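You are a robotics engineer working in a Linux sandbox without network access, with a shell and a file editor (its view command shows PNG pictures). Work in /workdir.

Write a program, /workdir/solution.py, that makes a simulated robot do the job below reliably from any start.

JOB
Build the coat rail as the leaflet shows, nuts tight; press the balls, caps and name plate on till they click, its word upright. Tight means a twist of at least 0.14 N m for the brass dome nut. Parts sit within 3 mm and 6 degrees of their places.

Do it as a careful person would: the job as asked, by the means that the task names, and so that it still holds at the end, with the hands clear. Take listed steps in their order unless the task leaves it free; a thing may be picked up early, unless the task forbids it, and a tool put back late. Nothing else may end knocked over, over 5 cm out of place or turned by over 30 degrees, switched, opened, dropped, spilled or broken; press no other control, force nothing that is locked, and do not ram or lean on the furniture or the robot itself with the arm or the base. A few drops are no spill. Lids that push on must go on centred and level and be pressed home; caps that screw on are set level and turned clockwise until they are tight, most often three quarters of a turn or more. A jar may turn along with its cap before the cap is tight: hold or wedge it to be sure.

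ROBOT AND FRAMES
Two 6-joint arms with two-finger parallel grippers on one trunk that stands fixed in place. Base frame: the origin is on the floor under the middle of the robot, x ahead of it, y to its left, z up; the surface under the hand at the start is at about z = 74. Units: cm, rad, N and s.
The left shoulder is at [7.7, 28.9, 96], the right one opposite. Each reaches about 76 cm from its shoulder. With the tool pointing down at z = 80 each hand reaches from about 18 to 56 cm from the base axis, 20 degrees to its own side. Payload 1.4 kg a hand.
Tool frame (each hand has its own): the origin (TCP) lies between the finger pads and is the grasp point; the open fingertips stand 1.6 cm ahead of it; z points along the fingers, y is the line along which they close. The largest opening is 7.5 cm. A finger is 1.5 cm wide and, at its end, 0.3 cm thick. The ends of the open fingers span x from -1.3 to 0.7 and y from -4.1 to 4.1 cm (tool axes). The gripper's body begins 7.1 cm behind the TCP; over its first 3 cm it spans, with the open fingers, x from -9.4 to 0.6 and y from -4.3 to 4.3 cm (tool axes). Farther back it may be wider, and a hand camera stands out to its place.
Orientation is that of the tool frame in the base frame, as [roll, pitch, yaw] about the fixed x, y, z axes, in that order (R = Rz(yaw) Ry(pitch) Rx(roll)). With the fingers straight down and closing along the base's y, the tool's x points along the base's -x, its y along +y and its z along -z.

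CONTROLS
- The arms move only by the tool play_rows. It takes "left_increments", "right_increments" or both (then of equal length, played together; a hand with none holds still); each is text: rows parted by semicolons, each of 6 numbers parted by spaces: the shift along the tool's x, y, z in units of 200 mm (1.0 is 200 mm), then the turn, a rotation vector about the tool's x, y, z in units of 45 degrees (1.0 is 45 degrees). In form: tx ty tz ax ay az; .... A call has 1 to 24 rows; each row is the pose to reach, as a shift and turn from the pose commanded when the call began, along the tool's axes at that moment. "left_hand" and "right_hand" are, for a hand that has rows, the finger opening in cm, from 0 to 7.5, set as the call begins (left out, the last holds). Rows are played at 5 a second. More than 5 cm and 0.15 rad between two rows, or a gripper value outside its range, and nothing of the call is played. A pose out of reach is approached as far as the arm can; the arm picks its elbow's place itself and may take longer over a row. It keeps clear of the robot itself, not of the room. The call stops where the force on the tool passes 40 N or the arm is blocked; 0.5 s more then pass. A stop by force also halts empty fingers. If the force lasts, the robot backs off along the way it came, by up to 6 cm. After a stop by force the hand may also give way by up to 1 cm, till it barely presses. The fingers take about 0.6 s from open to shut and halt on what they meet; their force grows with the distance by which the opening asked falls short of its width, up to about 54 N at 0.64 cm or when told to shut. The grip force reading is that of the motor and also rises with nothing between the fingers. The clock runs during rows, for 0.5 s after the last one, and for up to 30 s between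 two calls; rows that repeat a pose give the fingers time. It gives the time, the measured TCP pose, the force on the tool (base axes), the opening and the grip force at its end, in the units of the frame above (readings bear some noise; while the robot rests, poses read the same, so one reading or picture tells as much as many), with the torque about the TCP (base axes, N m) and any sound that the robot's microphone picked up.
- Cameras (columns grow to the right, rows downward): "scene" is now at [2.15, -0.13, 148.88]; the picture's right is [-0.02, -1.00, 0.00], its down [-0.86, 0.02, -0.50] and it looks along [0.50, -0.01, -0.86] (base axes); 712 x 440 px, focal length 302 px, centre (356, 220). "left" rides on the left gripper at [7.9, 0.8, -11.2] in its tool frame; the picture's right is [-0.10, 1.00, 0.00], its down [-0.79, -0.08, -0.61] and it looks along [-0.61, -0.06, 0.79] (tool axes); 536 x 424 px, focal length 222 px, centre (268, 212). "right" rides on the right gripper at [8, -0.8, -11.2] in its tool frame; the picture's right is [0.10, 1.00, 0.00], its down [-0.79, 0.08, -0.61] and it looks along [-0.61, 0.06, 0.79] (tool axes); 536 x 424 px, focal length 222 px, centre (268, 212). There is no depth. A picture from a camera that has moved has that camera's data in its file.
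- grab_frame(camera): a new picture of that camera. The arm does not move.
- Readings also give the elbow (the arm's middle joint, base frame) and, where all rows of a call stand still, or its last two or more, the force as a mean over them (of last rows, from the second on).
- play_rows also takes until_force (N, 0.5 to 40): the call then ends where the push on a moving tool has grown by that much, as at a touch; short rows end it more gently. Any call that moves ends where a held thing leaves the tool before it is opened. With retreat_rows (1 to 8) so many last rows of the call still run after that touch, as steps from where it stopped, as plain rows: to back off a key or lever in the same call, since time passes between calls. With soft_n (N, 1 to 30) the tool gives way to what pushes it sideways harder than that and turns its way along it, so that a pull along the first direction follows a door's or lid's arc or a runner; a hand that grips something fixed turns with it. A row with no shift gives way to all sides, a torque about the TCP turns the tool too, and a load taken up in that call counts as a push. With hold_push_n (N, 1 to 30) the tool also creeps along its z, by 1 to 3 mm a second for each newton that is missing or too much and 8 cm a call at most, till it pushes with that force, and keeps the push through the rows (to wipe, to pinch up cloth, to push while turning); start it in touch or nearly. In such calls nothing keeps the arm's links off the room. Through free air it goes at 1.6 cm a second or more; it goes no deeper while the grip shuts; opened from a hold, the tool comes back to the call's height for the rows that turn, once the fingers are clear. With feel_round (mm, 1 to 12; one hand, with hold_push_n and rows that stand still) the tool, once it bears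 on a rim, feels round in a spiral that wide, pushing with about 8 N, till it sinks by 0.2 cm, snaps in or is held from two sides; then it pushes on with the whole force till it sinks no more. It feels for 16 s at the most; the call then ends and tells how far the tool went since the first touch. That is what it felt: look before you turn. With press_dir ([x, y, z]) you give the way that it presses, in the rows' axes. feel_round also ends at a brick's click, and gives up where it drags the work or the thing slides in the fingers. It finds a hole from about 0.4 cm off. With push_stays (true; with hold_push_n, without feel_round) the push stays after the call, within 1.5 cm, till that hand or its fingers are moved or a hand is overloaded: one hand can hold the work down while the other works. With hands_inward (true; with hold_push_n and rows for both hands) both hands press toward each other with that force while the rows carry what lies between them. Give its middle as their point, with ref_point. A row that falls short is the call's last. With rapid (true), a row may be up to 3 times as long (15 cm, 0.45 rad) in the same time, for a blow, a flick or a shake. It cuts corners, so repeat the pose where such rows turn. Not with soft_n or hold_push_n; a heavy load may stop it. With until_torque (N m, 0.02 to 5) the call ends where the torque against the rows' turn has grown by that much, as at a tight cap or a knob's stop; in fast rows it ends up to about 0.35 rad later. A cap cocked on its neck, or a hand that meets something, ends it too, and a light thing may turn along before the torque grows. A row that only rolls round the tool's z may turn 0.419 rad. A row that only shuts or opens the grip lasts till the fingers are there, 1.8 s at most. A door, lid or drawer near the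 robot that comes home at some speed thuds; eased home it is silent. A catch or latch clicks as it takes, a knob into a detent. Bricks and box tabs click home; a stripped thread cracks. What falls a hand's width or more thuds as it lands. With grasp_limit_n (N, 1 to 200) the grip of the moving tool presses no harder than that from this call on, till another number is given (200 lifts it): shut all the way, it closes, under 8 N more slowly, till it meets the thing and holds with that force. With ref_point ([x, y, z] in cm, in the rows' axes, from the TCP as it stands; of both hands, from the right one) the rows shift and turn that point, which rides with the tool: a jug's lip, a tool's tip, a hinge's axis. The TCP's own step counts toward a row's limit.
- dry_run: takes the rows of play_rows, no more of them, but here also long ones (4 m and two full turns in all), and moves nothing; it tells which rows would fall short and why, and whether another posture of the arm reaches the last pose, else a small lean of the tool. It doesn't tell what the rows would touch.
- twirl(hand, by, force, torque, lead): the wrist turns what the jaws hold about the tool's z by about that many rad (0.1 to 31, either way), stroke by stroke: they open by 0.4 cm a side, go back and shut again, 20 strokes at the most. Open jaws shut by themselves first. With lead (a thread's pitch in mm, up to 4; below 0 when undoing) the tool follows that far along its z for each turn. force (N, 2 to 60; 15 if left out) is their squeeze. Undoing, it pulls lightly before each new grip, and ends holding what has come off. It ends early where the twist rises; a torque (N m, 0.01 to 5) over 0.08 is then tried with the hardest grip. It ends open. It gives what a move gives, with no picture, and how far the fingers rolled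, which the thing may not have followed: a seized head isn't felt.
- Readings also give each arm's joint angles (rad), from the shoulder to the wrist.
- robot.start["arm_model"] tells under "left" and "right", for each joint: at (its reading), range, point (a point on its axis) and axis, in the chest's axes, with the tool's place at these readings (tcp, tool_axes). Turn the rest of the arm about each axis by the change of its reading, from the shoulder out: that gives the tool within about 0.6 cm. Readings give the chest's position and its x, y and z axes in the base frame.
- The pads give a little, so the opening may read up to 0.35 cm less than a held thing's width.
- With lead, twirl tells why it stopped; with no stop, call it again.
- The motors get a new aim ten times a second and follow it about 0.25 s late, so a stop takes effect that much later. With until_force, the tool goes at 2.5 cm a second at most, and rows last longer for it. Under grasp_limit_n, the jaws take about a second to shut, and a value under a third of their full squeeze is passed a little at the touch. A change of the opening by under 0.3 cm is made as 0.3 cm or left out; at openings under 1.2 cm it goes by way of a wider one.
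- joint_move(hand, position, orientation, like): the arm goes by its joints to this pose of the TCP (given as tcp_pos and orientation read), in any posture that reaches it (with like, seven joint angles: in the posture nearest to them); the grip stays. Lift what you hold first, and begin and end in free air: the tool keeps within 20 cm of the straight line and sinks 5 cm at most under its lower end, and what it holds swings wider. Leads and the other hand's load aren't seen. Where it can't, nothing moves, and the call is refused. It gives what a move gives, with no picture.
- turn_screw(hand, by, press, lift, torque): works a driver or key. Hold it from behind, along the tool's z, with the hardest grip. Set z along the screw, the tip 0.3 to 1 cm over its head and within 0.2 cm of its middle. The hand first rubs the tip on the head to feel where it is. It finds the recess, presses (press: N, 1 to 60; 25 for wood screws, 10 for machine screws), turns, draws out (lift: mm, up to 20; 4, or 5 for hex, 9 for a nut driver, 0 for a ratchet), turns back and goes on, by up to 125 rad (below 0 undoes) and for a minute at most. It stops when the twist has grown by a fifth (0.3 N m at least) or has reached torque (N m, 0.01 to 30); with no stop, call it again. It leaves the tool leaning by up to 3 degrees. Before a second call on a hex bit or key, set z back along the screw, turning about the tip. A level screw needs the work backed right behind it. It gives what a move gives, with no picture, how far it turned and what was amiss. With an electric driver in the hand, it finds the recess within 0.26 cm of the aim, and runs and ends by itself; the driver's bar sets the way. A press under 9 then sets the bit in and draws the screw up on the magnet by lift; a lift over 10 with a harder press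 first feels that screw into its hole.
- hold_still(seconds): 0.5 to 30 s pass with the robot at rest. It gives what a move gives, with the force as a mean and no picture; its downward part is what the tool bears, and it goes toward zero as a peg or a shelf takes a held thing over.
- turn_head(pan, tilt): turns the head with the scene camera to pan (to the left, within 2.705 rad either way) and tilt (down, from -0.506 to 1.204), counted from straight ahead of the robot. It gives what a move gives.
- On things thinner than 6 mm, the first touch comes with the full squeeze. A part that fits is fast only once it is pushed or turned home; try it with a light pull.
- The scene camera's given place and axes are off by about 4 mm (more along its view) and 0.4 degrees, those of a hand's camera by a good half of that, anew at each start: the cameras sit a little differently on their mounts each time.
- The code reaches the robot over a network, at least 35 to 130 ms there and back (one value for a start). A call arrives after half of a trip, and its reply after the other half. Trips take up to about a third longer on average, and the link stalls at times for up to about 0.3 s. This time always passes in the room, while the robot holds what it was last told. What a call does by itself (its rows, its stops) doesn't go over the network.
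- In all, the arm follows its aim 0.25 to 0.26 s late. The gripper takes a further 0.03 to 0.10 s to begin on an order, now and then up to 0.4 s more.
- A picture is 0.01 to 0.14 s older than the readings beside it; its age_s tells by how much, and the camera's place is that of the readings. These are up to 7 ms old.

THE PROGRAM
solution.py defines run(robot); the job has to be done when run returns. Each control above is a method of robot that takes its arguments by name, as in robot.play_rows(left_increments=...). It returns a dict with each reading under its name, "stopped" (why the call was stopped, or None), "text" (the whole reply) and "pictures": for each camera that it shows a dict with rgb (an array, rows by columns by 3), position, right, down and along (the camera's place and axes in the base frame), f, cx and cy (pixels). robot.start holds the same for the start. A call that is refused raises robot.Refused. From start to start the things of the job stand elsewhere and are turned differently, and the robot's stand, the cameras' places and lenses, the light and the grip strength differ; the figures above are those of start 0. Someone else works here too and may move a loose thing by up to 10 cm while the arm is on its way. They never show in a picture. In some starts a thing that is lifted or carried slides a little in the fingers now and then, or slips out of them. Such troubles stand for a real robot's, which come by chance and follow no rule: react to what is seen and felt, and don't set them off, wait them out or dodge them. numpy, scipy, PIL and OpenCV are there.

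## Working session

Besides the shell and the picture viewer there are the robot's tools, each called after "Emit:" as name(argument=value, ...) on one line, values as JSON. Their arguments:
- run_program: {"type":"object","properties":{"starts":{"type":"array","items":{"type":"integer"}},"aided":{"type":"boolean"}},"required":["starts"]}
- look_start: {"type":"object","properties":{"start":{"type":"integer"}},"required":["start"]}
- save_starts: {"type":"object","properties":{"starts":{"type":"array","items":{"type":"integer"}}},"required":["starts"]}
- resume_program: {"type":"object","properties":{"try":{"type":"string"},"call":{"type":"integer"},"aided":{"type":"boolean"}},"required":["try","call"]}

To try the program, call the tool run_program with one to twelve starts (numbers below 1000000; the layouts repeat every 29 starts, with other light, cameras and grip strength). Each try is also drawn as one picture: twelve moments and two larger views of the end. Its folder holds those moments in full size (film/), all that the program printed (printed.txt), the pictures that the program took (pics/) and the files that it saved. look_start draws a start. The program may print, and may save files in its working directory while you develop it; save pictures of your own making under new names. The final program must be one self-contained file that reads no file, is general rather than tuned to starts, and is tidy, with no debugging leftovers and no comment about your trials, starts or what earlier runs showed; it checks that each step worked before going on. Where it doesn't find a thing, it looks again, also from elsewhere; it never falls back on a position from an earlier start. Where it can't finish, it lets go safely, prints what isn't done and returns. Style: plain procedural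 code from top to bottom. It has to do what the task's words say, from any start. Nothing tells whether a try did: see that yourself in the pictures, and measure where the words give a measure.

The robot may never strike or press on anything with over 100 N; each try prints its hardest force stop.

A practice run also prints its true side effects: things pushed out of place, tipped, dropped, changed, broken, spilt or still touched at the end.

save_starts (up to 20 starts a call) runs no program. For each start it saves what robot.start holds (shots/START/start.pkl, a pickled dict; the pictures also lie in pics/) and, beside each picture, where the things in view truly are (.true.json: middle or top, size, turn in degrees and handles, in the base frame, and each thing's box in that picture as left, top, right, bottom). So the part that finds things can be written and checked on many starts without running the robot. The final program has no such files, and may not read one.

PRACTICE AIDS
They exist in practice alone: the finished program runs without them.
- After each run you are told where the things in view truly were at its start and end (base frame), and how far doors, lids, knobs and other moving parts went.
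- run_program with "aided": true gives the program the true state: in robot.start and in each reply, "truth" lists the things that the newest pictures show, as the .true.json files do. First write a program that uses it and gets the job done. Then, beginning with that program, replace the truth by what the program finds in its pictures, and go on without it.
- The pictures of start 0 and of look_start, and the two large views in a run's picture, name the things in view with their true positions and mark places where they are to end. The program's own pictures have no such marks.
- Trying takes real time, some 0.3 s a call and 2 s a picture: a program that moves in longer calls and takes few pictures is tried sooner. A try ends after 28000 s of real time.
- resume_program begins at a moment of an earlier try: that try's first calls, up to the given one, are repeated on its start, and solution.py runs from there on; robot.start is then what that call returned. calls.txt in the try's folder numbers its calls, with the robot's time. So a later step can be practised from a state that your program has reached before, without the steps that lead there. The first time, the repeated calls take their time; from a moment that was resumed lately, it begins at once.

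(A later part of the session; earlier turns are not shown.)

View /workdir/v/a.png

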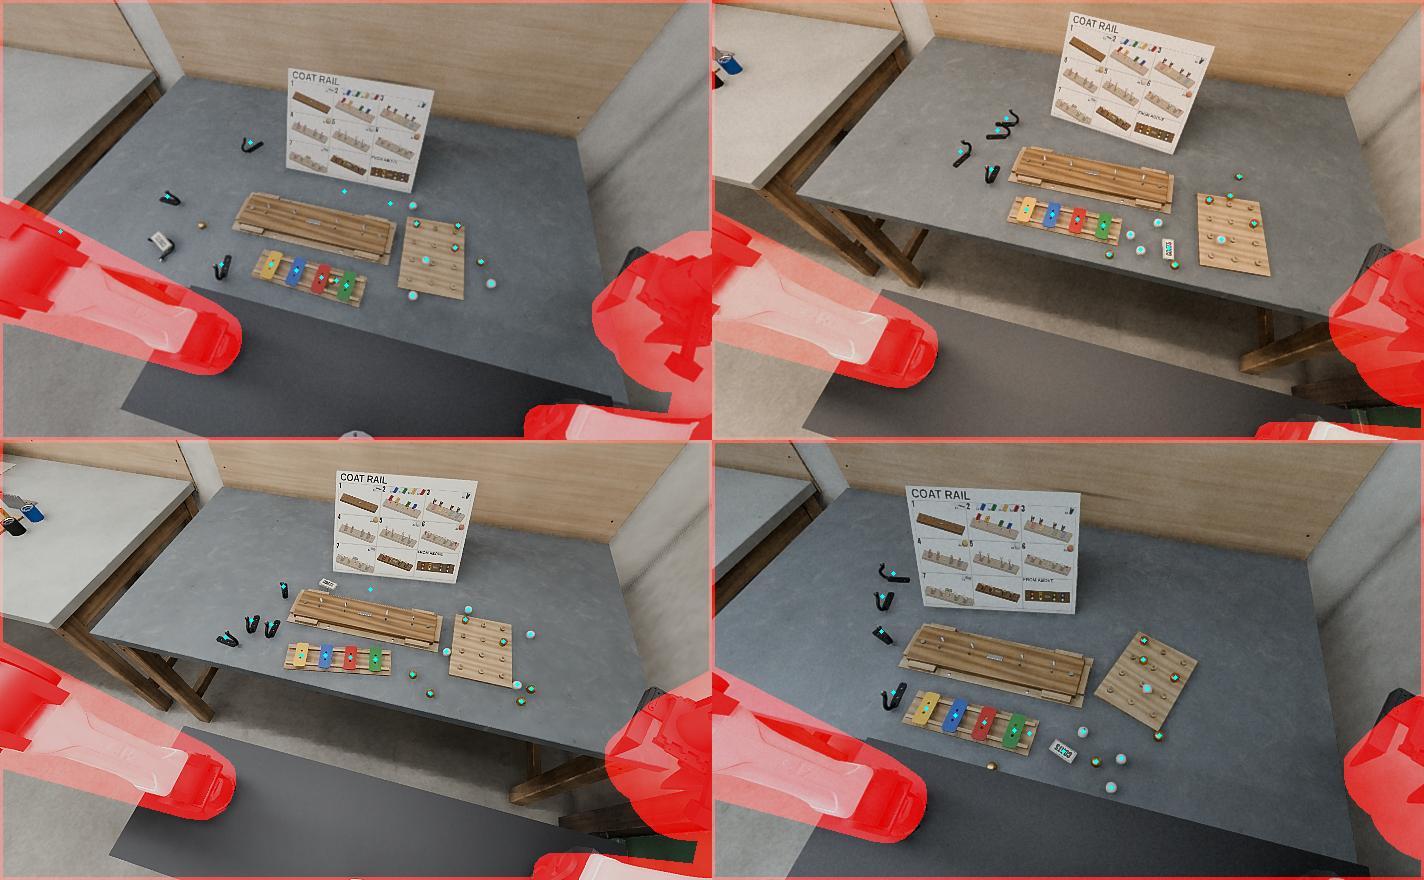

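```bash
cd /workdir/dev; sed -n 1162,1640p final.py | head -c 29900
```

```text
def travel(hand, target, opening=None):
    """Takes a hand to a pose over and round whatever is in the way."""
    if not in_reach(hand, target, 0):
        raise Trouble("a place is out of reach")
    if W.working != hand:
        park()
        W.working = hand
    corners, spare = route(hand, target, carried_balls(hand, opening), obstacles())
    if spare < -1.2:
        raise Trouble("there is no clear way")
    path = joint_path(hand, corners, 3.0 if W.held else 4.5, 0.14)
    if not play(hand, np.r_[path, path[-1:]], opening) and np.linalg.norm((tool(hand) - target)[:3, 3]) > 1.5:
        raise Trouble("the arm was stopped on its way")


def park():
    if W.working:
        travel(W.working, parking(W.working))
    W.working = None


def aimed_at(hand, point, rolls, near, far):
    """Random tool poses with these rolls, whose camera has a point in its free field at such a distance."""
    n, outward = len(rolls), np.arctan2(*(point - arm_base(hand))[1::-1])
    axes = pointing(outward, W.rng.uniform(-0.5, 1.1, n), W.rng.uniform(-0.5, 0.5, n)) @ rot(2, rolls)
    camera = pose(axes=axes) @ mount(hand)
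    ray = unit(camera[:, :3, :3] @ W.rng.uniform([-0.5, -0.62, 1], [0.5, -0.42, 1], (n, 3))[..., None] @ [1])
    t = pose(point - ray * W.rng.uniform(near, far, (n, 1)) - camera[:, :3, 3], axes)
    return t[in_reach(hand, t, 0.08) & (np.abs(motors_for(hand, t)[:, 4]) < 0.45) & (ray[:, 2] < -0.3)]


def viewpoints(hand, point, count, overhead):
    """Tool poses from which a hand's camera has free and well spread views of a point, close by or from high above."""
    t = aimed_at(hand, point, W.rng.uniform(-1.7, 1.7, 2000), *((27, 36) if overhead else (14, 28)))[:500]
    boxes = obstacles()
    t = t[clearance(t, hand_balls(4), boxes) > 1.5] if len(t) else t
    if not len(t):
        raise Trouble("a place cannot be looked at")
    eyes = (t @ mount(hand))[:, :3, 3] - point
    sights = pose(point + unit(eyes)[:, None] * np.arange(2, 12, 0.7)[:, None])
    hidden = clearance(sights, np.zeros((1, 4)), boxes).min(1) < 0.4
    q, last, chosen, steep = motors_for(hand, t), motors(hand), [], unit(eyes)[:, 2]
    cost = np.linalg.norm(eyes, axis=1) / 7 + 3 * hidden + 3 * ramp(steep, 0.55, 0.2) + 2 * ramp(q[:, 2], 1, 0.6)
    for _ in range(count):
        apart = np.arccos(np.clip(unit(eyes) @ unit(eyes[chosen]).T, -1, 1)).min(1, initial=0.9)
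        chosen.append(np.argmin(cost + 0.3 * np.abs(q - last).max(1) - 4 * apart - 15 * overhead * steep))
        last = q[chosen[-1]]
    return t[chosen]


def look_round(hand, point, count, overhead=False):
    views = []
    for t in viewpoints(hand, point, count, overhead):
        travel(hand, t, 4)
        views.append(prepare(grab(hand)))
    return views


def look_from_head():
    park()
    return prepare(grab("scene"))


def calibration_tour(hand):
    """Poses of all kinds from which a hand's camera sees the fixtures."""
    spots = [apply(W.rail, [-2, y * SIDE[hand], 0]) for y in (15, 5, -5)]
    spots += [W.rack[:3, 3], apply(W.rack, [0, 9, 0])] if hand == "left" else [W.board[:3, 3]] * 2
    boxes, poses, n, rng = obstacles(), [], 500, W.rng
    for k, roll in enumerate(np.linspace(-1.7, 1.7, 16)):
        spot = spots[3 * k % 5]
        outward = np.arctan2(*(spot - arm_base(hand))[1::-1])
        axes = pointing(outward, rng.uniform(-0.3, 0.8, n), rng.uniform(-0.35, 0.35, n)) @ rot(2, roll)
        camera = pose(axes=axes) @ MOUNT[hand]
        ray = unit(camera[:, :3, 2] - 0.5 * camera[:, :3, 1])
        t = pose(spot + rng.normal(size=(n, 3)) * [2, 2, 0] - ray * rng.uniform(19, 28, (n, 1)) - camera[:, :3, 3], axes)
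        t = t[in_reach(hand, t, 0.1) & (t[:, 2, 3] > 84) & (ray[:, 2] < -0.7)][:40]
        poses += list(t[clearance(t, hand_balls(7.5) + [0, 0, 0, 2.5], boxes) > 1.9][:1]) if len(t) else []
    return poses


def survey():
    """Finds the fixtures and the parts with the head, which then stays as it is.  Returns its picture."""
    for pan, tilt in ((0.25, 1.0), (0.1, 1.05), (0.4, 0.95), (0.25, 1.15), (0.2, 0.85)):
        W.robot.turn_head(pan=pan, tilt=tilt)
        W.reply = W.robot.hold_still(seconds=0.5)
        view = grab("scene")
        W.greys["scene"] = usual_colour([view])
        try:
            find_fixtures(prepare(view))
        except Trouble:
            continue
        W.parts = find_parts(view)
        return view
    raise Trouble("the rail, the rack or the peg board is not to be seen")


def calibrate():
    """Finds the errors of the arms and the head, and with them the true places of the fixtures."""
    for hand in SIDE:
        play(hand, joint_path(hand, np.array([motors(hand), motors_for(hand, parking(hand))]), 4.5, 0.14))
    views = [survey()]
    for _ in range(3):
        for hand in SIDE:
            for t in calibration_tour(hand):
                try:
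                    travel(hand, t)
                    views.append(grab(hand))
                except Trouble:
                    lift(hand, 3)
        if adjust_bundle(views):
            find_fixtures(views[0])
            W.parts = find_parts(views[0])
            for hand in SIDE:
                W.greys[hand] = usual_colour([view for view in views if view.camera == hand])
            near = [prepare(view) for view in views[1::2]]
            W.rail = fit(near, landmarks(0, 30), W.rail, [0.5, 0.5, 0.15, 1e-3, 1e-3, 0.02], (10, 6, 4, 2.5), slack=5e-4)[0]
            return
    raise Trouble("the arms could not be calibrated")


# ------------------------------------------------- measuring a part closely

# The name plate's lettering, a sign to the millimetre.
WORD = np.pad([[".+#".index(sign) for sign in row] for row in """
.++++....++#++...+++#+..++#++++..+##+.
+#####..+#####+..+####+.+#####++#####+
##++##+.###+##+..+####+.+####+.+##+###
##..+#+.##+.+##..+####+...##+..+#+.+##
##..+#+.##+.+##..+#+##+...##+..+##+...
##..+++.##+.+##..##++##...##+..+###+..
##......##+.+##..##++##...##+...+###+.
##......##+.+##..##.+##...##+....+###.
##..+...##+.+##..##..##...##+.....+###
##..##+.##+.+##..##..##...##+..+++.+##
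##..##+.##+.+##.+######+..##+..+##..##
##..##+.##+.+##.+######+..##+..+##..##
###+##+.+##+##+.+##..##+..##+..+##+###
+#####..+#####+.+##..##+..##+...#####+
.++++.....+#+...+++..+++..+++....+##+.
""".split()], ((1, 1), (2, 2))).ravel()
WORD_SPOTS = -level_grid(pose([0, 0, -1.0]), 0.8, 2.05, 0.1).reshape(-1, 3)


def word_misses(view, t):
    """How a picture differs from the lettering for poses of the name plate; 2 in squares is no likeness."""
    pixels = project(view, apply(t, WORD_SPOTS))
    free = sample(view.free, pixels, cv2.INTER_NEAREST)[0]
    seen, wanted = (unit(free * (x - (free * x).sum(-1, keepdims=True) / max(free.sum(), 1)))
                    for x in (sample(view.colours[..., 1].copy(), pixels), -WORD))
    return seen - wanted


def fit_word(view, t, span):
    """Moves the name plate in its own plane till its lettering lies on that in a picture."""
    x, steps = np.zeros(3), np.diag([0.04, 0.04, 0.02])

    def moved(x):
        return t @ pose(x * [1, 1, 0], rot(2, x[..., 2]))

    for yaw in (0, -0.07, 0.07):
        tries = np.r_[[x], level_grid(pose([0, 0, yaw]), span, span, 0.12).reshape(-1, 3)]
        x = tries[(word_misses(view, moved(tries)) ** 2).sum(1).argmin()]
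    for _ in range(5):
        misses = word_misses(view, moved(x + np.r_[0 * steps[:1], steps, -steps]))
        slopes = (misses[1:4] - misses[4:]) / (2 * steps.sum(1, keepdims=True))
        x = x - np.linalg.solve(slopes @ slopes.T + np.eye(3), slopes @ misses[0])
    shown = sample(view.free, project(view, apply(moved(x), WORD_SPOTS)), cv2.INTER_NEAREST).mean()
    return moved(x), (1 - (misses[0] ** 2).sum() / 2) * ramp(shown, 0.3, 0.6)


def find_word(views, t):
    """The name plate's pose near this one, by its lettering, and how well that shows in each picture."""
    ways = [[fit_word(view, t @ pose(axes=rot(2, yaw)), 0.6) for view in views] for yaw in (0, np.pi)]
    poses, quality = map(np.array, zip(*max(ways, key=lambda fits: sum(q for _, q in fits))))
    weights = ramp(quality, 0.5, 0.8) + 1e-6
    centres = apply(poses, UP)
    sights = unit(centres - [view.pose[:3, 3] for view in views])
    across = weights[:, None, None] * (1.002 * np.eye(3) - sights[:, None] * sights[..., None])
    centre = np.linalg.solve(across.sum(0), (across @ centres[..., None]).sum(0))[:, 0]
    axes = Rotation.from_matrix(poses[:, :3, :3]).mean(weights).as_matrix()
    return pose(centre - axes[:, 2], axes), quality


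def locate_overturned(views, middle):
    """The pose of a name plate that lies on its face or on an edge, and how sure that is."""
    sights = [(view, likeness_map(view, "warm")) for view in views]
    place = np.r_[middle[:2], floor_under("name", middle)]
    tries = [match(sights, "name", resting("name", rot(2, yaw) @ rest, place), 2.5)
             for rest in RESTS["name"][1:3] for yaw in np.radians(np.arange(0, 180, 10))]
    t = max(tries, key=lambda pair: pair[0])[1]
    t = fit(views, [("warm", SHAPES["name"])], t, [0.4, 0.4, 0.2, 1e-4, 1e-4, 0.12], (8, 5, 3, 2.5))[0]
    middle = apply(t, MIDDLE["name"])

    def lettered(way):
        facing = ramp(unit(np.array([view.pose[:3, 3] for view in views]) - middle) @ way[:3, 2], 0.1, 0.4)
        return facing @ (find_word(views, way)[1] - 0.45)

    t = max((t, pose(middle, rot(2, np.pi)) @ shifted(t, -middle)), key=lettered)
    return t, np.array([match([sight], "name", t, 0.2)[0] for sight in sights])


def outline(part):
    overturned = part.kind == "name" and part.pose[2, 2] < 0.4
    return [("warm" if overturned else "china" if part.kind in ("ball", "name") else material(part), SHAPES[part.kind])]


def tilted(kind, middle, axis):
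    """The poses of a round part with this middle and axis; its y axis lies level."""
    x, y, z = np.moveaxis(axis, -1, 0)
    axes = rot(2, np.arctan2(y, x)) @ rot(1, np.arctan2(np.hypot(x, y), z))
    return pose(middle - axes @ MIDDLE[kind], axes)


# Points round a circle, each with a 1 appended, and evenly spread directions from straight up on.
CIRCLE = lathe([(1, 1)], n=48)
DIRECTIONS = rot(2, 2.39996 * np.arange(1200)) @ rot(1, np.arccos(np.linspace(1, -1, 1200))) @ UP


def robust_circles(radii, trust, tolerances):
    """The shifts and sizes of the circles that best suit rows of radii, and what is left of those."""
    left = radii - np.median(radii, -1, keepdims=True)
    for tolerance in tolerances:
        weights = trust / (1 + (left / tolerance) ** 2) + 1e-4
        circles = np.linalg.solve(CIRCLE.T * weights[..., None, :] @ CIRCLE, ((weights * radii) @ CIRCLE)[..., None])[..., 0]
        left = radii - circles @ CIRCLE.T
    return circles, left


def rim(view, name, middle):
    """A round part's outline: its middle, the picture's axes there, and all round its radius and how sure that is."""
    along = unit(middle - view.pose[:3, 3])
    right = unit(np.cross(view.pose[:3, 1], along))
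    across, shift = np.array([right, np.cross(along, right)]), np.zeros(2)
    for reach in (0.5, 0.35, 0.3):
        middle = middle + shift @ across
        pixels, beyond = (project(view, middle + radius * CIRCLE[:, :2] @ across) for radius in (1.05, 1.15))
        scale = 10 * np.linalg.norm(beyond - pixels, axis=1)
        offsets, scores = edge_scores(view, name, pixels, unit(beyond - pixels), np.ceil(2 * reach * scale.mean()) / 2)
        trust = scores.max(1) * sample(view.free, pixels, cv2.INTER_NEAREST)
        peak = np.maximum(scores - 0.6 * scores.max(1, keepdims=True), 0) + 1e-9
        peak *= np.abs(offsets - offsets[scores.argmax(1), None]) < 1.6
        radii = 1.05 + peak @ offsets / peak.sum(1) / scale
        shift = robust_circles(radii, trust, (0.3, 0.15, 0.15))[0][:2]
    return middle, across, radii, trust


def axis_misfit(view, part, middle):
    """For each direction of a round part's axis: how ill its outline suits a picture, and how plainly its hole shows."""
    kind = part.kind
    middle, across, radii, trust = rim(view, outline(part)[0][0], middle)
    sight = middle - view.pose[:3, 3]
    cosines = (DIRECTIONS @ unit(CIRCLE[:, :2] @ across - sight / (sight @ sight)).T)[..., None]
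    radius, height = np.transpose(ROUND[kind])
    widths = (cosines * (height - MIDDLE[kind][2]) + np.sqrt(np.abs(1 - cosines ** 2)) * radius).max(-1)
    model = np.min([np.roll(widths, k, -1) / CIRCLE[k, 0] for k in range(-6, 7)], 0)
    circles, left = robust_circles(radii - model, trust, (0.15, 0.06, 0.04))
    misfit = np.log1p((left / 0.025) ** 2) @ trust + np.minimum((circles[:, 2] / 0.04) ** 2, 20)
    poses = tilted(kind, middle + circles[:, :2] @ across, DIRECTIONS)
    hole, *ring = UNDERSIDES[kind]
    green = view.colours[..., 1].copy()
    inner, outer = (np.sort(sample(green, project(view, apply(poses, lathe(np.c_[pair, [0, 0]], n=8)))))
                    for pair in ((0.35 * hole, 0.7 * hole), ring))
    facing = ramp(DIRECTIONS @ unit(sight), 0.2, 0.45) * sample(view.free, project(view, poses[:, :3, 3]), cv2.INTER_NEAREST)
    return misfit, facing * (np.clip(1 - inner[:, :8].mean(1) / (outer[:, 1] + 0.01), 0, 0.35) - 0.1)


def locate_round(views, part, t):
    """A round part's pose near this one, with the way that it points."""
    kind = part.kind
    middle = apply(fit(views, outline(part), t, [0.3, 0.3, 0.3, 1e-4, 1e-4, 1e-4])[0], MIDDLE[kind])
    misfit, hole = np.sum([axis_misfit(view, part, middle) for view in views], 0)
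    misfit[[0, -1]] *= 0.85
    axis = DIRECTIONS[np.argmin(misfit - 100 * hole)]
    t = tilted(kind, middle, UP if axis[2] > np.cos(0.15) else axis)
    return fit(views, outline(part), t, [0.4, 0.4, 0.4, 1e-4, 1e-4, 1e-4], (7, 4, 2.5))


def locate_long(views, part):
    """The pose of a plate, a hook or an upright name plate, by its outline."""
    kind, middle = part.kind, middle_of(part)
    sights = [(view, likeness_map(view, outline(part)[0][0])) for view in views]
    tries = [match(sights, kind, pose(middle, rot(2, yaw)) @ shifted(part.pose, -middle), 1.25, 0.75)
             for yaw in (0, -0.15, 0.15)]
    if max(score for score, _ in tries) < 0.6:
        tries.append(search(sights, kind, project(views[0], middle), 2.5))
    t = max(tries, key=lambda pair: pair[0])[1]
    still, leaning = (fit(views, outline(part), t, [0.4, 0.4, 0.4, lean, lean, 0.12], (8, 5, 3, 2.5))
                      for lean in (1e-4, 0.04))
    return still if kind == "name" or still[1].mean() > leaning[1].mean() - 0.07 else leaning


def locate_name(views, part):
    """The name plate's pose: by its lettering if that faces up, or else as it lies overturned."""
    middle = middle_of(part)
    flat = pose(middle - MIDDLE["name"], rot(2, np.arctan2(-part.pose[0, 1], part.pose[1, 1])))
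    upright = find_word(views, locate_long(views, SimpleNamespace(kind="name", pose=flat))[0])
    if np.median(upright[1]) > 0.5:
        return upright
    overturned = locate_overturned(views, middle)
    return upright if overturned[0][2, 2] < -0.4 and upright[1].max() > 0.5 else overturned


def locate(views, part):
    """A part's pose in pictures from a hand, and how well it fits each."""
    if part.kind not in ROUND:
        return (locate_name if part.kind == "name" else locate_long)(views, part)
    sights = [(view, likeness_map(view, outline(part)[0][0])) for view in views]
    return locate_round(views, part, match(sights, part.kind, tilted(part.kind, middle_of(part), UP), 1.25, 1.75)[1])


# ------------------------------------------------------------------- grips

# In the tool frame: where the pads meet a part, the fingers' corners, and spheres
# at the gripper's body and camera, which are the first to touch a floor.
PAD = np.array([-0.1, 0, 1.05])
TIPS = np.array([[0.7, 0, 1.6], [-0.9, 0, 1.6], [-1.3, 0, 1.2]])
BULK = np.array([[-9.4, 4.3, -5.5, 0.5], [-9.4, -4.3, -5.5, 0.5], [8.4, 0, -11.6, 2.4]])
# The turns about its own axis that leave a part as it is, clockwise.
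TURNS = {"plate": pose(axes=rot(2, [0, np.pi])), "hook": pose()[None], "name": pose()[None],
         **{kind: pose(axes=rot(2, -np.radians(np.arange(0, 360, 10)))) for kind in ROUND}}


def tip_height(t):
    return apply(t, TIPS)[..., 2].min(-1)


def level_grip(t, floor):
    """Whether the fingers close level and the rest of the hand stays above a floor."""
    return ((apply(t, BULK[:, :3])[..., 2] - BULK[:, 3]).min(-1) > floor) & (np.abs(t[..., 2, 1]) < 0.2)


def grips_on(kind, contact, width, yaws, pitches, low=0.2, cost=0.0, final=True, slant=0.0, depth=0.0):
    """Grips round a point of a part, with the fingers at least low above whatever side it rests on."""
    yaw, pitch = (np.radians(angles).ravel() for angles in np.meshgrid(yaws, pitches))
    t = pose(contact, rot(1, slant) @ pointing(yaw, pitch)) @ pose([0, 0, depth] - PAD)
    for rest in RESTS[kind]:
        lying = resting(kind, rest, np.zeros(3)) @ t
        rise = np.maximum(low - tip_height(lying), 0)
        t = shifted(t, np.outer(rise * level_grip(lying, -rise), rest[2]))
    grips = np.recarray(len(t), [("pose", float, (4, 4)), ("width", float), ("cost", float), ("final", bool)])
    grips.pose, grips.width, grips.cost = t, width, cost + 0.5 * np.minimum(np.abs(pitch - 0.2), 1)
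    grips.final = final & level_grip(t, 0)
    return grips


def all_grips():
    steep, all_round, sideways = np.arange(-30, 51, 10), np.arange(-170, 181, 10), np.r_[-140:-39:10, 60:141:10]
    collar = np.concatenate([
        grips_on("hook", HOOK_TIP + rise * UP, 1.2, np.arange(0, 360, step), pitches, 0.1, cost, False, depth=depth)
        for pitches, step, rise, depth, cost in ((np.arange(-30, 31, 10), 22.5, -0.2, 0, 1),
                                                 ([40, 50, 60], 22.5, 0.25, 0.25, 1),
                                                 ([66, 70], 10, 0.15, 0, 1.5))]).view(np.recarray)
    grips = {
        "plate": [grips_on("plate", [x, 0, 0.2], 3.36, [0], steep, low, abs(x) + cost)
                  for x in (0, -1, 1) for low, cost in ((-0.25, 0), (-0.03, 2.5))],
        "hook": [grips_on("hook", [-1.9, 0, 0.2], 1.8, [0, 180], steep, -0.03),
                 collar[clearance(collar.pose, hand_balls(1.9), boxes_of(SHAPES["hook"], pose(), 0.9)) > 0.1],
                 grips_on("hook", HOOK_TIP + [0, 0, 0.1], 1.2, [90, 270], sideways, 0.1, 1, False),
                 *(grips_on("hook", HOOK_SPINE[i], 0.95, [90, 270], sideways, 0.1, 2, False, slant)
                   for i, slant in ((6, 0.8), (2, -0.9)))],
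        "nut": [grips_on("nut", [0, 0, 0.65], 2.14, [0], all_round)],
        "ball": [grips_on("ball", [0, 0, 0.85], 2.2, [0], all_round, 0.25)],
        "cap": [grips_on("cap", [0, 0, 0.5], 2.05, [0], all_round)],
        "name": [grips_on("name", [0, 0, 0.5], 5.54, [0, 180], all_round),
                 grips_on("name", [-0.5, 0, 0.5], 5.54, [0], [40, 50], cost=2),
                 grips_on("name", [0, 0, 0.5], 2.6, [90, 270], steep)]}
    return {kind: np.concatenate(sets).view(np.recarray) for kind, sets in grips.items()}


GRIPS = all_grips()
CRAMPED = 8


def hand_room(tools, opening, boxes, heights=(0.3,), stride=1):
    """How clear the hand is at these heights above tool poses, with a margin round its bulk."""
    balls = hand_balls(opening)[::-stride]
    balls[:, 3] += 0.5 * ramp(balls[:, 2], -1, -10)
    return np.concatenate([clearance(shifted(tools[i:i + 400, None], np.outer(heights, UP)), balls, boxes, 0.6).min(1)
                           for i in range(0, len(tools), 400)])


def effort(hand, tools, widths, boxes, possible=True, rough=False):
    """How awkward it is to grip at these tool poses: above CRAMPED the fingers may scrape, infinite cannot be done."""
    cost = np.where(np.broadcast_to(possible, tools.shape[:-2]), 0.0, np.inf)
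    for height in (0, 2.5):
        which = np.isfinite(cost)
        room = reach_room(hand, shifted(tools[which], height * UP))
        strain = 0.7 * ramp(room, 0.4, 0) + ramp(room, 0.15, 0.04)
        cost[which] += np.where(room > (0.005 if W.held else 0.04), strain, np.inf)
    for width in np.unique(widths):
        which = np.isfinite(cost) & (widths == width)
        if which.any():
            loose = hand_room(tools[which], width + 1.6, boxes, stride=3 if rough else 1)
            tight = loose if rough else hand_room(tools[which], width + 0.7, boxes, (0.3, 1.2, 2.4))
            scrape = np.where(tight > (0.12 if rough else -1), CRAMPED + 40 * (0.12 - tight), np.inf)
            cost[which] += 2 * ramp(loose, 0.25, -0.2) + np.where(tight > 0.12, 0, scrape)
    return cost


def opening_for(t, width, boxes):
    """How wide to open the fingers round a part at this tool pose."""
    for spare, margin in ((1.5, 0.18), (0.85, 0.05)):
        if hand_room(t[None], width + spare, boxes, (0.3, 1.2, 2.4))[0] > margin:
            return width + spare
    return width + 0.5


def over(floor, tools):
    """Tool poses raised as far as their fingers would reach below a floor, and by how much."""
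    rise = np.maximum(floor - tip_height(tools), 0)
    return shifted(tools, rise[..., None] * UP), rise


def free_strokes(cost):
    """For each turn of a hand about a nut, how many steps it can go on clockwise, and the cost of such strokes.

    No steps at all is the last resort: the fingers straddle the hook and have a few degrees of play."""
    ahead = np.array([np.roll(cost, -i, -1) for i in range(19)])
    steps = np.cumprod(ahead < CRAMPED, 0).sum(0) - 1
    wide = np.where(steps > 2, ahead[:4].max(0) + 20 / np.maximum(steps, 1), np.inf)
    straddling = np.where(np.arange(36) == 0, 10 + cost / 4, np.inf)
    return np.where(wide < straddling, steps, 0), np.minimum(wide, straddling)


def seat_effort(hand, kind, seat, grips, boxes):
    """The costs of fitting a part, for each grip and each turn of the part."""
    tools = over(seat[2, 3], (seat @ TURNS[kind])[None] @ grips.pose[:, None])[0]
    cost = effort(hand, tools, grips.width[:, None], boxes, grips.final[:, None])
    return free_strokes(cost)[1] if kind == "nut" else cost


def put_effort(hand, places, grips, boxes, rough=False):
    """The tool poses and costs of putting a part on the table, and how far it is left to drop."""
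    tools, drop = over(TABLE, places[..., None, :, :] @ grips.pose)
    possible = (drop < 0.33) & level_grip(tools, TABLE) if rough else (drop < 1) & level_grip(tools, TABLE - 1)
    return tools, effort(hand, tools, grips.width, boxes, possible, rough) + 3 * drop + 10 * ramp(drop, 0.33, 1), drop


def free_places(kind, axes, boxes):
    """A part's poses with these axes at well spread spots on the table, and how crowded it lies there."""
    points = part_balls(kind, pose())
    spots = level_grid(pose([44, 0, TABLE]), 21, 66, 1).reshape(-1, 3)
    spots = spots[on_table(spots, 3.6) & (outness(spots) < 56)]
    room = clearance(pose(spots + 0.3 * UP), np.zeros((1, 4)), boxes[1:], 9)
    room = np.minimum(room, apply(inverse(W.table), spots)[:, 0] + TOP[0] - 1)
    liking, chosen = room - 0.03 * np.abs(spots[:, 1]) - 0.05 * spots[:, 0] + W.rng.random(len(room)) * W.whim, []
    # The spots that both hands reach are set closer together.
    for zone, count, spacing in ((np.abs(spots[:, 1]) < 15, 14, 4), (np.abs(spots[:, 1]) >= 15, 18, 9)):
        zone &= room > 2.2
        for _ in range(count):
            if zone.any():
                chosen.append(np.where(zone, liking, -np.inf).argmax())
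                zone &= np.linalg.norm(spots - spots[chosen[-1]], axis=1) >= spacing
    places = resting(kind, axes, spots[chosen].reshape((-1,) + (1,) * (axes.ndim - 2) + (3,)))
    room = clearance(places, points, boxes[1:], 6)
    fits = (room > 1.1) & on_table(apply(places, points[:, :3]), 2.4).all(-1)
    return places, np.where(fits, ramp(room, 6, 1) + 1.5 * ramp(room, 2.2, 1.1), np.inf)


def staging(part, to_seat, boxes):
    """Ways of putting a part down to take it anew, till it is in a grip that suits its seat.

    Returns the poses on the table, the cost from each on, and the cost from each hand and grip on."""
    kind, grips = part.kind, GRIPS[part.kind]
    overturned = part.pose[2, 2] < 0.4
    rests = np.array(RESTS[kind] if overturned else RESTS[kind][:1])
    leans = np.array([0, 0.22, -0.22] if overturned and kind not in ("plate", "hook") else [0])
    axes = rot(2, np.radians(np.arange(0, 360, 30))) @ rot(1, leans)[:, None] @ rests[:, None, None]
    places, crowding = free_places(kind, axes, boxes)
    # The axes are hand, spot, rest, lean, yaw and grip.
    put, drop = map(np.array, zip(*[put_effort(hand, places, grips, boxes, True)[1:] for hand in SIDE]))
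    take = np.where(drop < 0.06, put + grips.cost, np.inf)[:, :, :, :1]
    to_put = np.full(to_seat.shape, np.inf)
    for _ in range(4):
        onward = np.where(rests[:, 2:, 2] > 0.9, np.minimum(to_seat, to_put)[:, None], to_put[:, None])
        rest_of_way = (take + onward[:, None, :, None, None]).min((0, 5))
        if kind in ROUND:
```

```bash
cd /workdir/dev; sed -n 1641,2040p final.py | head -c 29900
```

```text
            standing = np.abs(rests[:, 2, 2]) > 0.9
            rest_of_way[:, standing] = rest_of_way[:, standing].min(-1, keepdims=True)
        rest_of_way = rest_of_way + 2.5 + crowding + 3 * np.abs(leans)[:, None]
        to_put = (put + rest_of_way[..., None]).min((1, 2, 3, 4))
    return places.reshape(-1, 4, 4), rest_of_way.ravel(), to_put


def stands_level(part):
    """Whether a part is upright on something flat, and so fit to go straight to its seat."""
    middle = middle_of(part)
    return (part.pose[2, 2] > 0.993 and abs(part.pose[2, 3] - floor_under(part.kind, middle)) < 0.45
            and (part.kind == "plate" or not within(middle, W.rack, np.add(RACK, 0.8))))


def is_on(part, seat):
    """Whether a part lies on its seat, though maybe not yet fast."""
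    off = inverse(seat) @ part.pose
    turned = abs(wrap(yaw_of(off) * len(TURNS[part.kind]))) / len(TURNS[part.kind])
    height = 0.45 if part.kind in ("plate", "hook") else 0.9
    return np.hypot(*off[:2, 3]) < 0.6 and abs(off[2, 3]) < height and off[2, 2] > 0.985 and turned < 0.15


def settled(part):
    """A part's pose, raised out of its floor if it was measured a little too low."""
    lowest = apply(part.pose, np.concatenate(SHAPES[part.kind]))[:, 2].min()
    return shifted(part.pose, np.clip(floor_under(part.kind, middle_of(part)) - lowest, 0, 0.3) * UP)


def take_effort(part, hands, boxes):
    """The tool poses and costs of taking a part, for each hand, each turn of the part and each grip."""
    kind, grips, lying = part.kind, GRIPS[part.kind], settled(part)
    tools = (lying @ TURNS[kind])[:, None] @ grips.pose
    boxes = boxes + (boxes_of(SHAPES[kind], lying, 0.9) if kind == "hook" else [])
    cost = np.array([effort(hand, tools, grips.width, boxes, level_grip(tools, TABLE) & (hand in hands)) for hand in SIDE])
    return tools, cost + grips.cost + 4 * np.abs(tools[..., 2, 1])


def in_the_way(part):
    """The loose parts that lie on a part, or else those that keep the fingers from it."""
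    others = [one for one in without(W.parts, part) if np.linalg.norm(middle_of(one) - middle_of(part)) < 25]
    if part.kind in ("plate", "name"):
        riders = [one for one in others if one.kind in ROUND and middle_of(one)[2] > middle_of(part)[2] + 0.2
                  and within(middle_of(one), part.pose, SHAPES[part.kind][0].max(0)[:2] + 0.85)]
        if riders:
            return riders
    now = take_effort(part, SIDE, obstacles(part))[1].min()
    if now < CRAMPED:
        return []
    tools, free = take_effort(part, SIDE, fixed_boxes())
    _, turned, grip = np.unravel_index(free.argmin(), free.shape)
    return [one for one in others if free.min() + 4 < now and hand_room(
        tools[turned, grip][None], GRIPS[part.kind].width[grip] + 0.7, part_boxes([one]), (0.3, 1.2, 2.4))[0] < 0.12]


def strays(part, seat):
    """The other loose parts that have come to lie on the rail near a seat."""
    return [one for one in without(W.parts, part) if within(middle_of(one), W.rail, (5, 21))
            and np.linalg.norm((middle_of(one) - seat[:3, 3])[:2]) < 5 and grippable(one)]


def plan(part, seat, hands):
    """The best way to take a part with one of these hands; with no seat it is only to be put aside.

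    The plan's places are None if the part can go straight to its seat."""
    kind, grips, boxes = part.kind, GRIPS[part.kind], obstacles(part)
    tools, take = take_effort(part, hands, boxes)
    take += W.rng.random(take.shape) * W.whim
    if not np.isfinite(take).any():
        return None
    to_seat, total = np.zeros((2, len(grips))), np.full(take.shape, np.inf)
    if seat is not None:
        to_seat = np.array([seat_effort(hand, kind, seat, grips, boxes).min(1) for hand in SIDE])
        total = take + to_seat[:, None] if stands_level(part) or is_on(part, seat) else total
    places = onward = None
    if not total.min() < take.min() + to_seat.min() + 2.5:
        *ways, to_put = staging(part, to_seat, boxes)
        if (take + to_put[:, None]).min() < total.min():
            total, (places, onward) = take + to_put[:, None], ways
    if not np.isfinite(total.min()):
        return None
    hand, turned, grip = np.unravel_index(total.argmin(), total.shape)
    return SimpleNamespace(hand=list(SIDE)[hand], pose=part.pose @ TURNS[kind][turned], grip=grips[grip:grip + 1].copy(),
                           opening=opening_for(tools[turned, grip], grips.width[grip], boxes),
                           places=places, onward=onward, cost=total.min())


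# ----------------------------------------- sweeping in what cannot be gripped

def grippable(part):
    """Whether a hand can get at a part, once its loose neighbours are out of the way."""
    poses = [part.pose] + ([tilted(part.kind, middle_of(part), UP)] if part.kind in ROUND else [])
    return any(take_effort(SimpleNamespace(kind=part.kind, pose=t), SIDE, fixed_boxes())[1].min() < CRAMPED + 4
               for t in poses)


def sweeps(part, boxes):
    """Straight shifts that bring a part nearer to open table within easy reach, round what is in the way; the best first."""
    size = 1.1 if part.kind in ROUND else 2.2
    grid = level_grid(pose(middle_of(part) * [1, 1, 0] + (TABLE + 0.3) * UP), 40, 40, 1)
    room = clearance(pose(grid), np.zeros((1, 4)), boxes[1:], 8) - size
    toll = 2 * ramp(room, 2, 0) + 8 * ramp(room, 0.2, -0.6) + 4 * ramp(outness(grid), 67, 74)
    toll += 99 * ~on_table(grid, size + 1)
    way = np.where((room > 3) & (outness(grid) < 58) & on_table(grid, 6), 0, 1e4)
    for _ in range(80):
        way = np.minimum(way, ndimage.grey_erosion(way, structure=-np.hypot(*np.mgrid[-1:2, -1:2])) + toll)
    shifts = (rot(2, np.radians(np.arange(0, 360, 15))) @ [1, 0, 0] * np.array([2, 4, 6, 8])[:, None, None]).reshape(-1, 3)
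    gain = way[40, 40] - ndimage.map_coordinates(way, 40 + shifts[:, :2].T, order=1) - 0.5 * np.linalg.norm(shifts, axis=1)
    along = shifted(part.pose, shifts[:, None] * np.linspace(0, 1, 9)[:, None])
    free = clearance(along, part_balls(part.kind, pose()), boxes[1:])
    gain[free.min(1) < min(free[0, 0], 0) - 0.1] = 0
    gain[outness(middle_of(part) + shifts) > max(outness(middle_of(part)), 69)] = 0
    gain *= 1 + W.whim * W.rng.random(len(gain))
    return shifts[np.argsort(-gain)[:(gain > 0).sum()]]


def sweep_pose(hand, part, shift, boxes, by_top):
    """The pose from which the shut fingers best push a part, or draw it by its top; None if there is none."""
    points, ahead, n = apply(settled(part), np.concatenate(SHAPES[part.kind])), unit(shift), 800
    middle, low, top = points.mean(0), points[:, 2].min(), points[:, 2].max()
    outward = np.arctan2(*(middle - arm_base(hand))[1::-1])
    axes = pointing(outward + W.rng.uniform(-0.5, 0.5, n), W.rng.uniform(0, 1.3, n)) @ rot(2, W.rng.uniform(-1.9, 1.9, n))
    if by_top:
        tips = TIPS @ np.swapaxes(axes, 1, 2)
        t = pose(middle * [1, 1, 0] + (top - 0.2) * UP - tips[np.arange(n), tips[..., 2].argmin(1)], axes)
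        cost = axes[:, 2, 2]
    else:
        t, height = pose(middle, axes) @ pose(-PAD), W.rng.uniform(0.25, np.clip(top - low - 0.5, 0.25, 1.5), n)
        t = shifted(t, np.outer(low + height - tip_height(t), UP))
        tries = shifted(t[:, None], np.outer(np.arange(-6.4, 2.5, 0.3), ahead))
        room = clearance(tries, hand_balls(0), part_boxes([part]), 0.5)
        t = tries[np.arange(n), (room < 0.3).argmax(1) - 1]
        cost = np.where((room[:, 0] > 0.3) & (room.min(1) < 0), 0.6 * height - np.abs(axes[..., 1] @ ahead), np.inf)
    paths = shifted(t[:, None], np.r_[[2 * UP], np.outer(np.linspace(0, 1, 5), shift + 0.5 * ahead)])
    reach = reach_room(hand, paths).min(1)
    cost += np.where(reach > 0.02, ramp(reach, 0.3, 0), np.inf)
    possible = np.argsort(cost)[:np.isfinite(cost).sum()]
    return next((t[i] for i in possible if hand_room(paths[i], 0, boxes, (0.4,)).min() > 0.3), None)


def best_sweep(part):
    """The hand, its first pose, the shift and the downward push that bring a part in best; None if nothing does."""
    boxes = obstacles(part)
    shifts = sweeps(part, boxes)[:30]
    for push in (0, 6) if part.kind in ("plate", "name") else (0,):
        for shift in shifts:
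            for hand in sorted(SIDE, key=lambda one: one != nearest_hand(middle_of(part))):
                start = sweep_pose(hand, part, shift, boxes, push > 0)
                if start is not None:
                    return hand, start, shift, push
    return None


# ------------------------------------------------- taking and putting down

def nearest_hand(point):
    return min(SIDE, key=lambda hand: np.linalg.norm(point - arm_base(hand)))


def measure_neighbours(views, part):
    """Measures the small parts near one, and notes those that the head has missed."""
    view = max(views, key=lambda one: unit(one.pose[:3, 3] - middle_of(part))[2])
    taken = 1 - paint(view, [lathe([(6, -1), (6, 1)])], pose(middle_of(part)))
    if material(part) not in ("red", "green", "blue"):
        taken |= paint(view, SHAPES[part.kind], part.pose, 2)
    known = [one for one in without(W.parts, part) if np.linalg.norm(middle_of(one) - middle_of(part)) < 8]
    for one in known:
        if one.kind in ROUND:
            t, quality = locate(views, one)
            one.pose = t if np.median(quality) > 0.2 else one.pose
        taken |= paint(view, SHAPES[one.kind], one.pose, 2) * (material(one) not in ("red", "green", "blue"))
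    for kind in ("nut", "ball"):
        for one in find_all(view, kind, None, taken)[:2]:
            one.pose, quality = locate(views, one)
            apart = [np.linalg.norm(middle_of(one) - middle_of(old)) for old in W.parts if old.kind in ROUND]
            if np.median(quality) > 0.3 and min(apart, default=9) > 1.3:
                W.parts.append(one)


def examine(part, hand):
    """Measures a part and its near neighbours with a hand's camera."""
    views = look_round(hand, middle_of(part), 3)
    t, quality = locate(views, part)
    if np.median(quality) < {"name": 0.42, "plate": 0.15, "hook": 0.15}.get(part.kind, 0.23):
        raise Trouble("a %s is not where it was seen" % part.kind)
    part.pose, part.hand = t, hand
    measure_neighbours(views, part)


def proves_real(part, hand):
    """Examines what was seen from afar, with this hand if that is near enough.  If it is no part, it counts as a mirage."""
    far = np.linalg.norm((middle_of(part) - arm_base(hand))[:2]) > 58
    try:
        examine(part, nearest_hand(middle_of(part)) if far else hand)
        return True
    except Trouble:
        W.parts = without(W.parts, part)
        W.mirages.append(part)
        return False


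def confirm(view, kind, colour, seat, spot):
    """Examines what a picture shows of a kind about a spot, till one proves to be such a part.  Returns that."""
    for _ in range(4):
        found = [part for part in find_parts(view) if (part.kind, part.colour) == (kind, colour)
                 and (spot is None or (part.score > 0.45 and np.linalg.norm(middle_of(part) - spot) < 20))]
        if not found:
            break
        part = min(found, key=lambda one: 80 * ramp(one.score, 0.6, 0.4)
                   + np.linalg.norm(middle_of(one) - seat) * (1 + 3 * W.whim * W.rng.random()))
        W.parts = [one for one in W.parts if one.kind != kind or np.linalg.norm(middle_of(one) - middle_of(part)) > 1]
        W.parts.append(part)
        if proves_real(part, nearest_hand(seat)):
            return part
    return None


def find_loose(kind, colour, seat):
    """Finds and measures a loose part: from the head, or else from above the table, first where one was lost."""
    view = look_from_head()
    W.parts = find_parts(view)
    part = confirm(view, kind, colour, seat, None)
    spots = level_grid(W.table @ pose([-13, -4, 0]), 20, 63, 18).reshape(-1, 3)
    for spot in sorted(spots, key=lambda one: np.linalg.norm(one - W.lost)):
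        if part is None:
            try:
                view = look_round(nearest_hand(spot), spot + 2 * UP, 1, True)[0]
            except Trouble:
                continue
            part = confirm(view, kind, colour, seat, spot)
    if part is None:
        W.mirages = []
        raise Trouble("no loose %s is to be seen" % kind)
    return part


def as_seen(view, models, t):
    """A known pose as one more picture shows it: the first joint's backlash shifts it sideways."""
    across = rot(2, view.q[0])
    t, quality = fit([view], models, t, [0.04, 0.15, 0.04, 1e-4, 1e-4, 0.003], (5, 3, 2.5), across, 0)
    return t, quality[0]


def holds():
    """Whether the part that was taken is still between the fingers."""
    return W.held is not None and gap(W.held.hand) > W.held.gap - 0.3


def look_at_held():
    """Takes a picture and measures how the held part sits in the fingers."""
    part = W.held
    view = prepare(grab(part.hand))
    across = rot(2, yaw_of(view.tool @ pose(axes=rot(2, np.pi / 2))) + np.pi / 2)
    spread = [0.06, 0.04, 0.2, 0.01, 0.015 if part.kind in ROUND else 0.04, 1e-4 if part.kind in ROUND else 0.015]
    t, quality = fit([view], outline(part), view.tool @ part.taken, spread, (7, 4, 2.5), across, 0)
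    if not holds() or (quality[0] < 0.12 and part.kind not in ROUND):
        raise Trouble("the %s has slipped" % part.kind)
    part.in_hand = inverse(view.tool) @ t
    view.free &= 1 - paint(view, SHAPES[part.kind], t, 3)
    return view


def lift(hand, by, opening=None):
    """Moves a hand straight up, as far as it reaches."""
    path = line(aimed(hand), shifted(aimed(hand), by * UP), 0.9)
    path = path[np.cumprod(joint_room(hand, motors_for(hand, path)) > 0) > 0]
    return len(path) > 0 and play(hand, path, opening, free=False)


def let_go(hand):
    """Opens the fingers and lifts them off the held part, which stays where it is."""
    part, W.held = W.held, None
    part.pose = tool(hand) @ part.in_hand
    opening = opening_for(tool(hand), part.grip.width[0], obstacles())
    W.parts.append(part)
    play(hand, [tool(hand)], free=False)
    play(hand, [aimed(hand)], opening, free=False)
    lift(hand, 3)


def grasp(part, way):
    """Closes the fingers on a part."""
    hand, grip, width = way.hand, way.grip.pose[0], way.grip.width[0]
    travel(hand, shifted(way.pose @ grip, 2.3 * UP), way.opening)
    t, quality = as_seen(prepare(grab(hand)), outline(part), way.pose)
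    if quality < 0.05:
        raise Trouble("a %s has moved" % part.kind)
    target = t @ grip
    before = force(hand)
    if not play(hand, line(aimed(hand), shifted(target, 0.3 * UP), 0.7)) or force(hand)[2] > max(before[2], 0) + 9:
        raise Trouble("the fingers met something")
    play(hand, [target])
    settle(hand, target, 0.1, PAD, 3)
    play(hand, [aimed(hand)] * 2, 0, free=False)
    if not -0.6 < gap(hand) - width < 0.3:
        play(hand, [aimed(hand)], max(way.opening, gap(hand) + 0.5), free=False)
        raise Trouble("the fingers missed a %s" % part.kind)
    # The fingers draw the part to the middle between them.
    held = inverse(t) @ tool(hand)
    part.taken = part.in_hand = inverse(held @ pose([0, (inverse(held) @ grip)[1, 3], 0]))
    part.hand, part.gap, part.grip = hand, gap(hand), way.grip
    W.held, W.parts = part, without(W.parts, part)


def is_fast():
    """Whether the held part resists a light pull; if not, it is left a little higher."""
    hand = W.held.hand
    start = tool(hand)
    play(hand, [start], free=False)
    for _ in range(2):
        lift(hand, 0.8)
        if force(hand)[2] < -4.5:
            play(hand, [start], free=False)
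            return True
    return False


def lift_off():
    """Lifts the held part, unless it hangs on the rail, which lies loose in its jig."""
    hand = W.held.hand
    if within(tool(hand)[:3, 3], W.rail, JIG) and (W.snapped or is_fast()):
        let_go(hand)
        raise Trouble("a %s is stuck on the rail" % W.parts[-1].kind)
    lift(hand, 3)


def take_up():
    """Lifts the held part and looks how it hangs."""
    lift_off()
    look_at_held()
    W.held.grip.pose = inverse(W.held.in_hand)


def height_over(place):
    return (tool(W.held.hand) @ W.held.in_hand)[2, 3] - place[2, 3]


def lower(place, least, push):
    """Lowers the held part step by step till it meets this force, or is sent to that height over a place.

    Returns its height there, freed of what the arm gives under the force."""
    hand = W.held.hand
    start, free = aimed(hand), [force(hand)[2]]
    for down in np.arange(0.2, height_over(place) - least + 0.1, 0.2):
        if force(hand)[2] > np.clip(np.median(free), 0, 1) + push:
            break
        free.append(force(hand)[2])
        play(hand, [shifted(start, -down * UP)], free=False)
    return height_over(place) + 0.025 * max(force(hand)[2] - 5, 0)


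def put_down(places, onward):
    """Puts the held part on the table in the best of these poses; if it hangs askew, the table may have to right it."""
    part, hand, grips = W.held, W.held.hand, W.held.grip.repeat(2)
    grips.pose[1] = inverse(part.taken)
    tools, cost, _ = put_effort(hand, places, grips, obstacles())
    cost += onward[:, None] + [0, 3]
    if not np.isfinite(cost.min()):
        raise Trouble("there is no room to put a %s down" % part.kind)
    best, grip = np.unravel_index(cost.argmin(), cost.shape)
    target = tools[best, grip]
    travel(hand, shifted(target, 2 * UP))
    play(hand, line(aimed(hand), shifted(target, 0.4 * UP), 0.7))
    lower(target @ part.in_hand, -0.4, 4)
    if not holds():
        raise Trouble("the %s has slipped" % part.kind)
    let_go(hand)
    part.pose = places[best]


def sweep(part, hand, start, shift, push):
    """Shifts a part on the table with the shut fingers."""
    travel(hand, shifted(start, 2 * UP), 0)
    play(hand, line(aimed(hand), start, 0.6), free=not push)
    play(hand, [pushing(hand, start, -push * UP)], free=False)
    play(hand, line(aimed(hand), shifted(aimed(hand), shift + 0.5 * unit(shift)), 0.4), free=False, until_force=20)
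    part.pose = shifted(part.pose, shift)
    lift(hand, 3 + push / 4)


def fetch(part):
    """Sweeps a part in till it can be gripped.  Returns it as it then lies."""
    for _ in range(12):
        way = None if grippable(part) else best_sweep(part)
        if way is None:
            break
        sweep(part, *way)
        W.lost = middle_of(part)
        part = find_loose(part.kind, part.colour, W.lost)
    return part


def relay(part, way):
    """Takes a part and puts it down as a plan has it."""
    grasp(part, way)
    take_up()
    put_down(way.places, way.onward)


def plan_or_askew(part, seat, hands):
    """A plan for a part; a round one that lies too awkwardly is taken as if it stood, to be put aside."""
```

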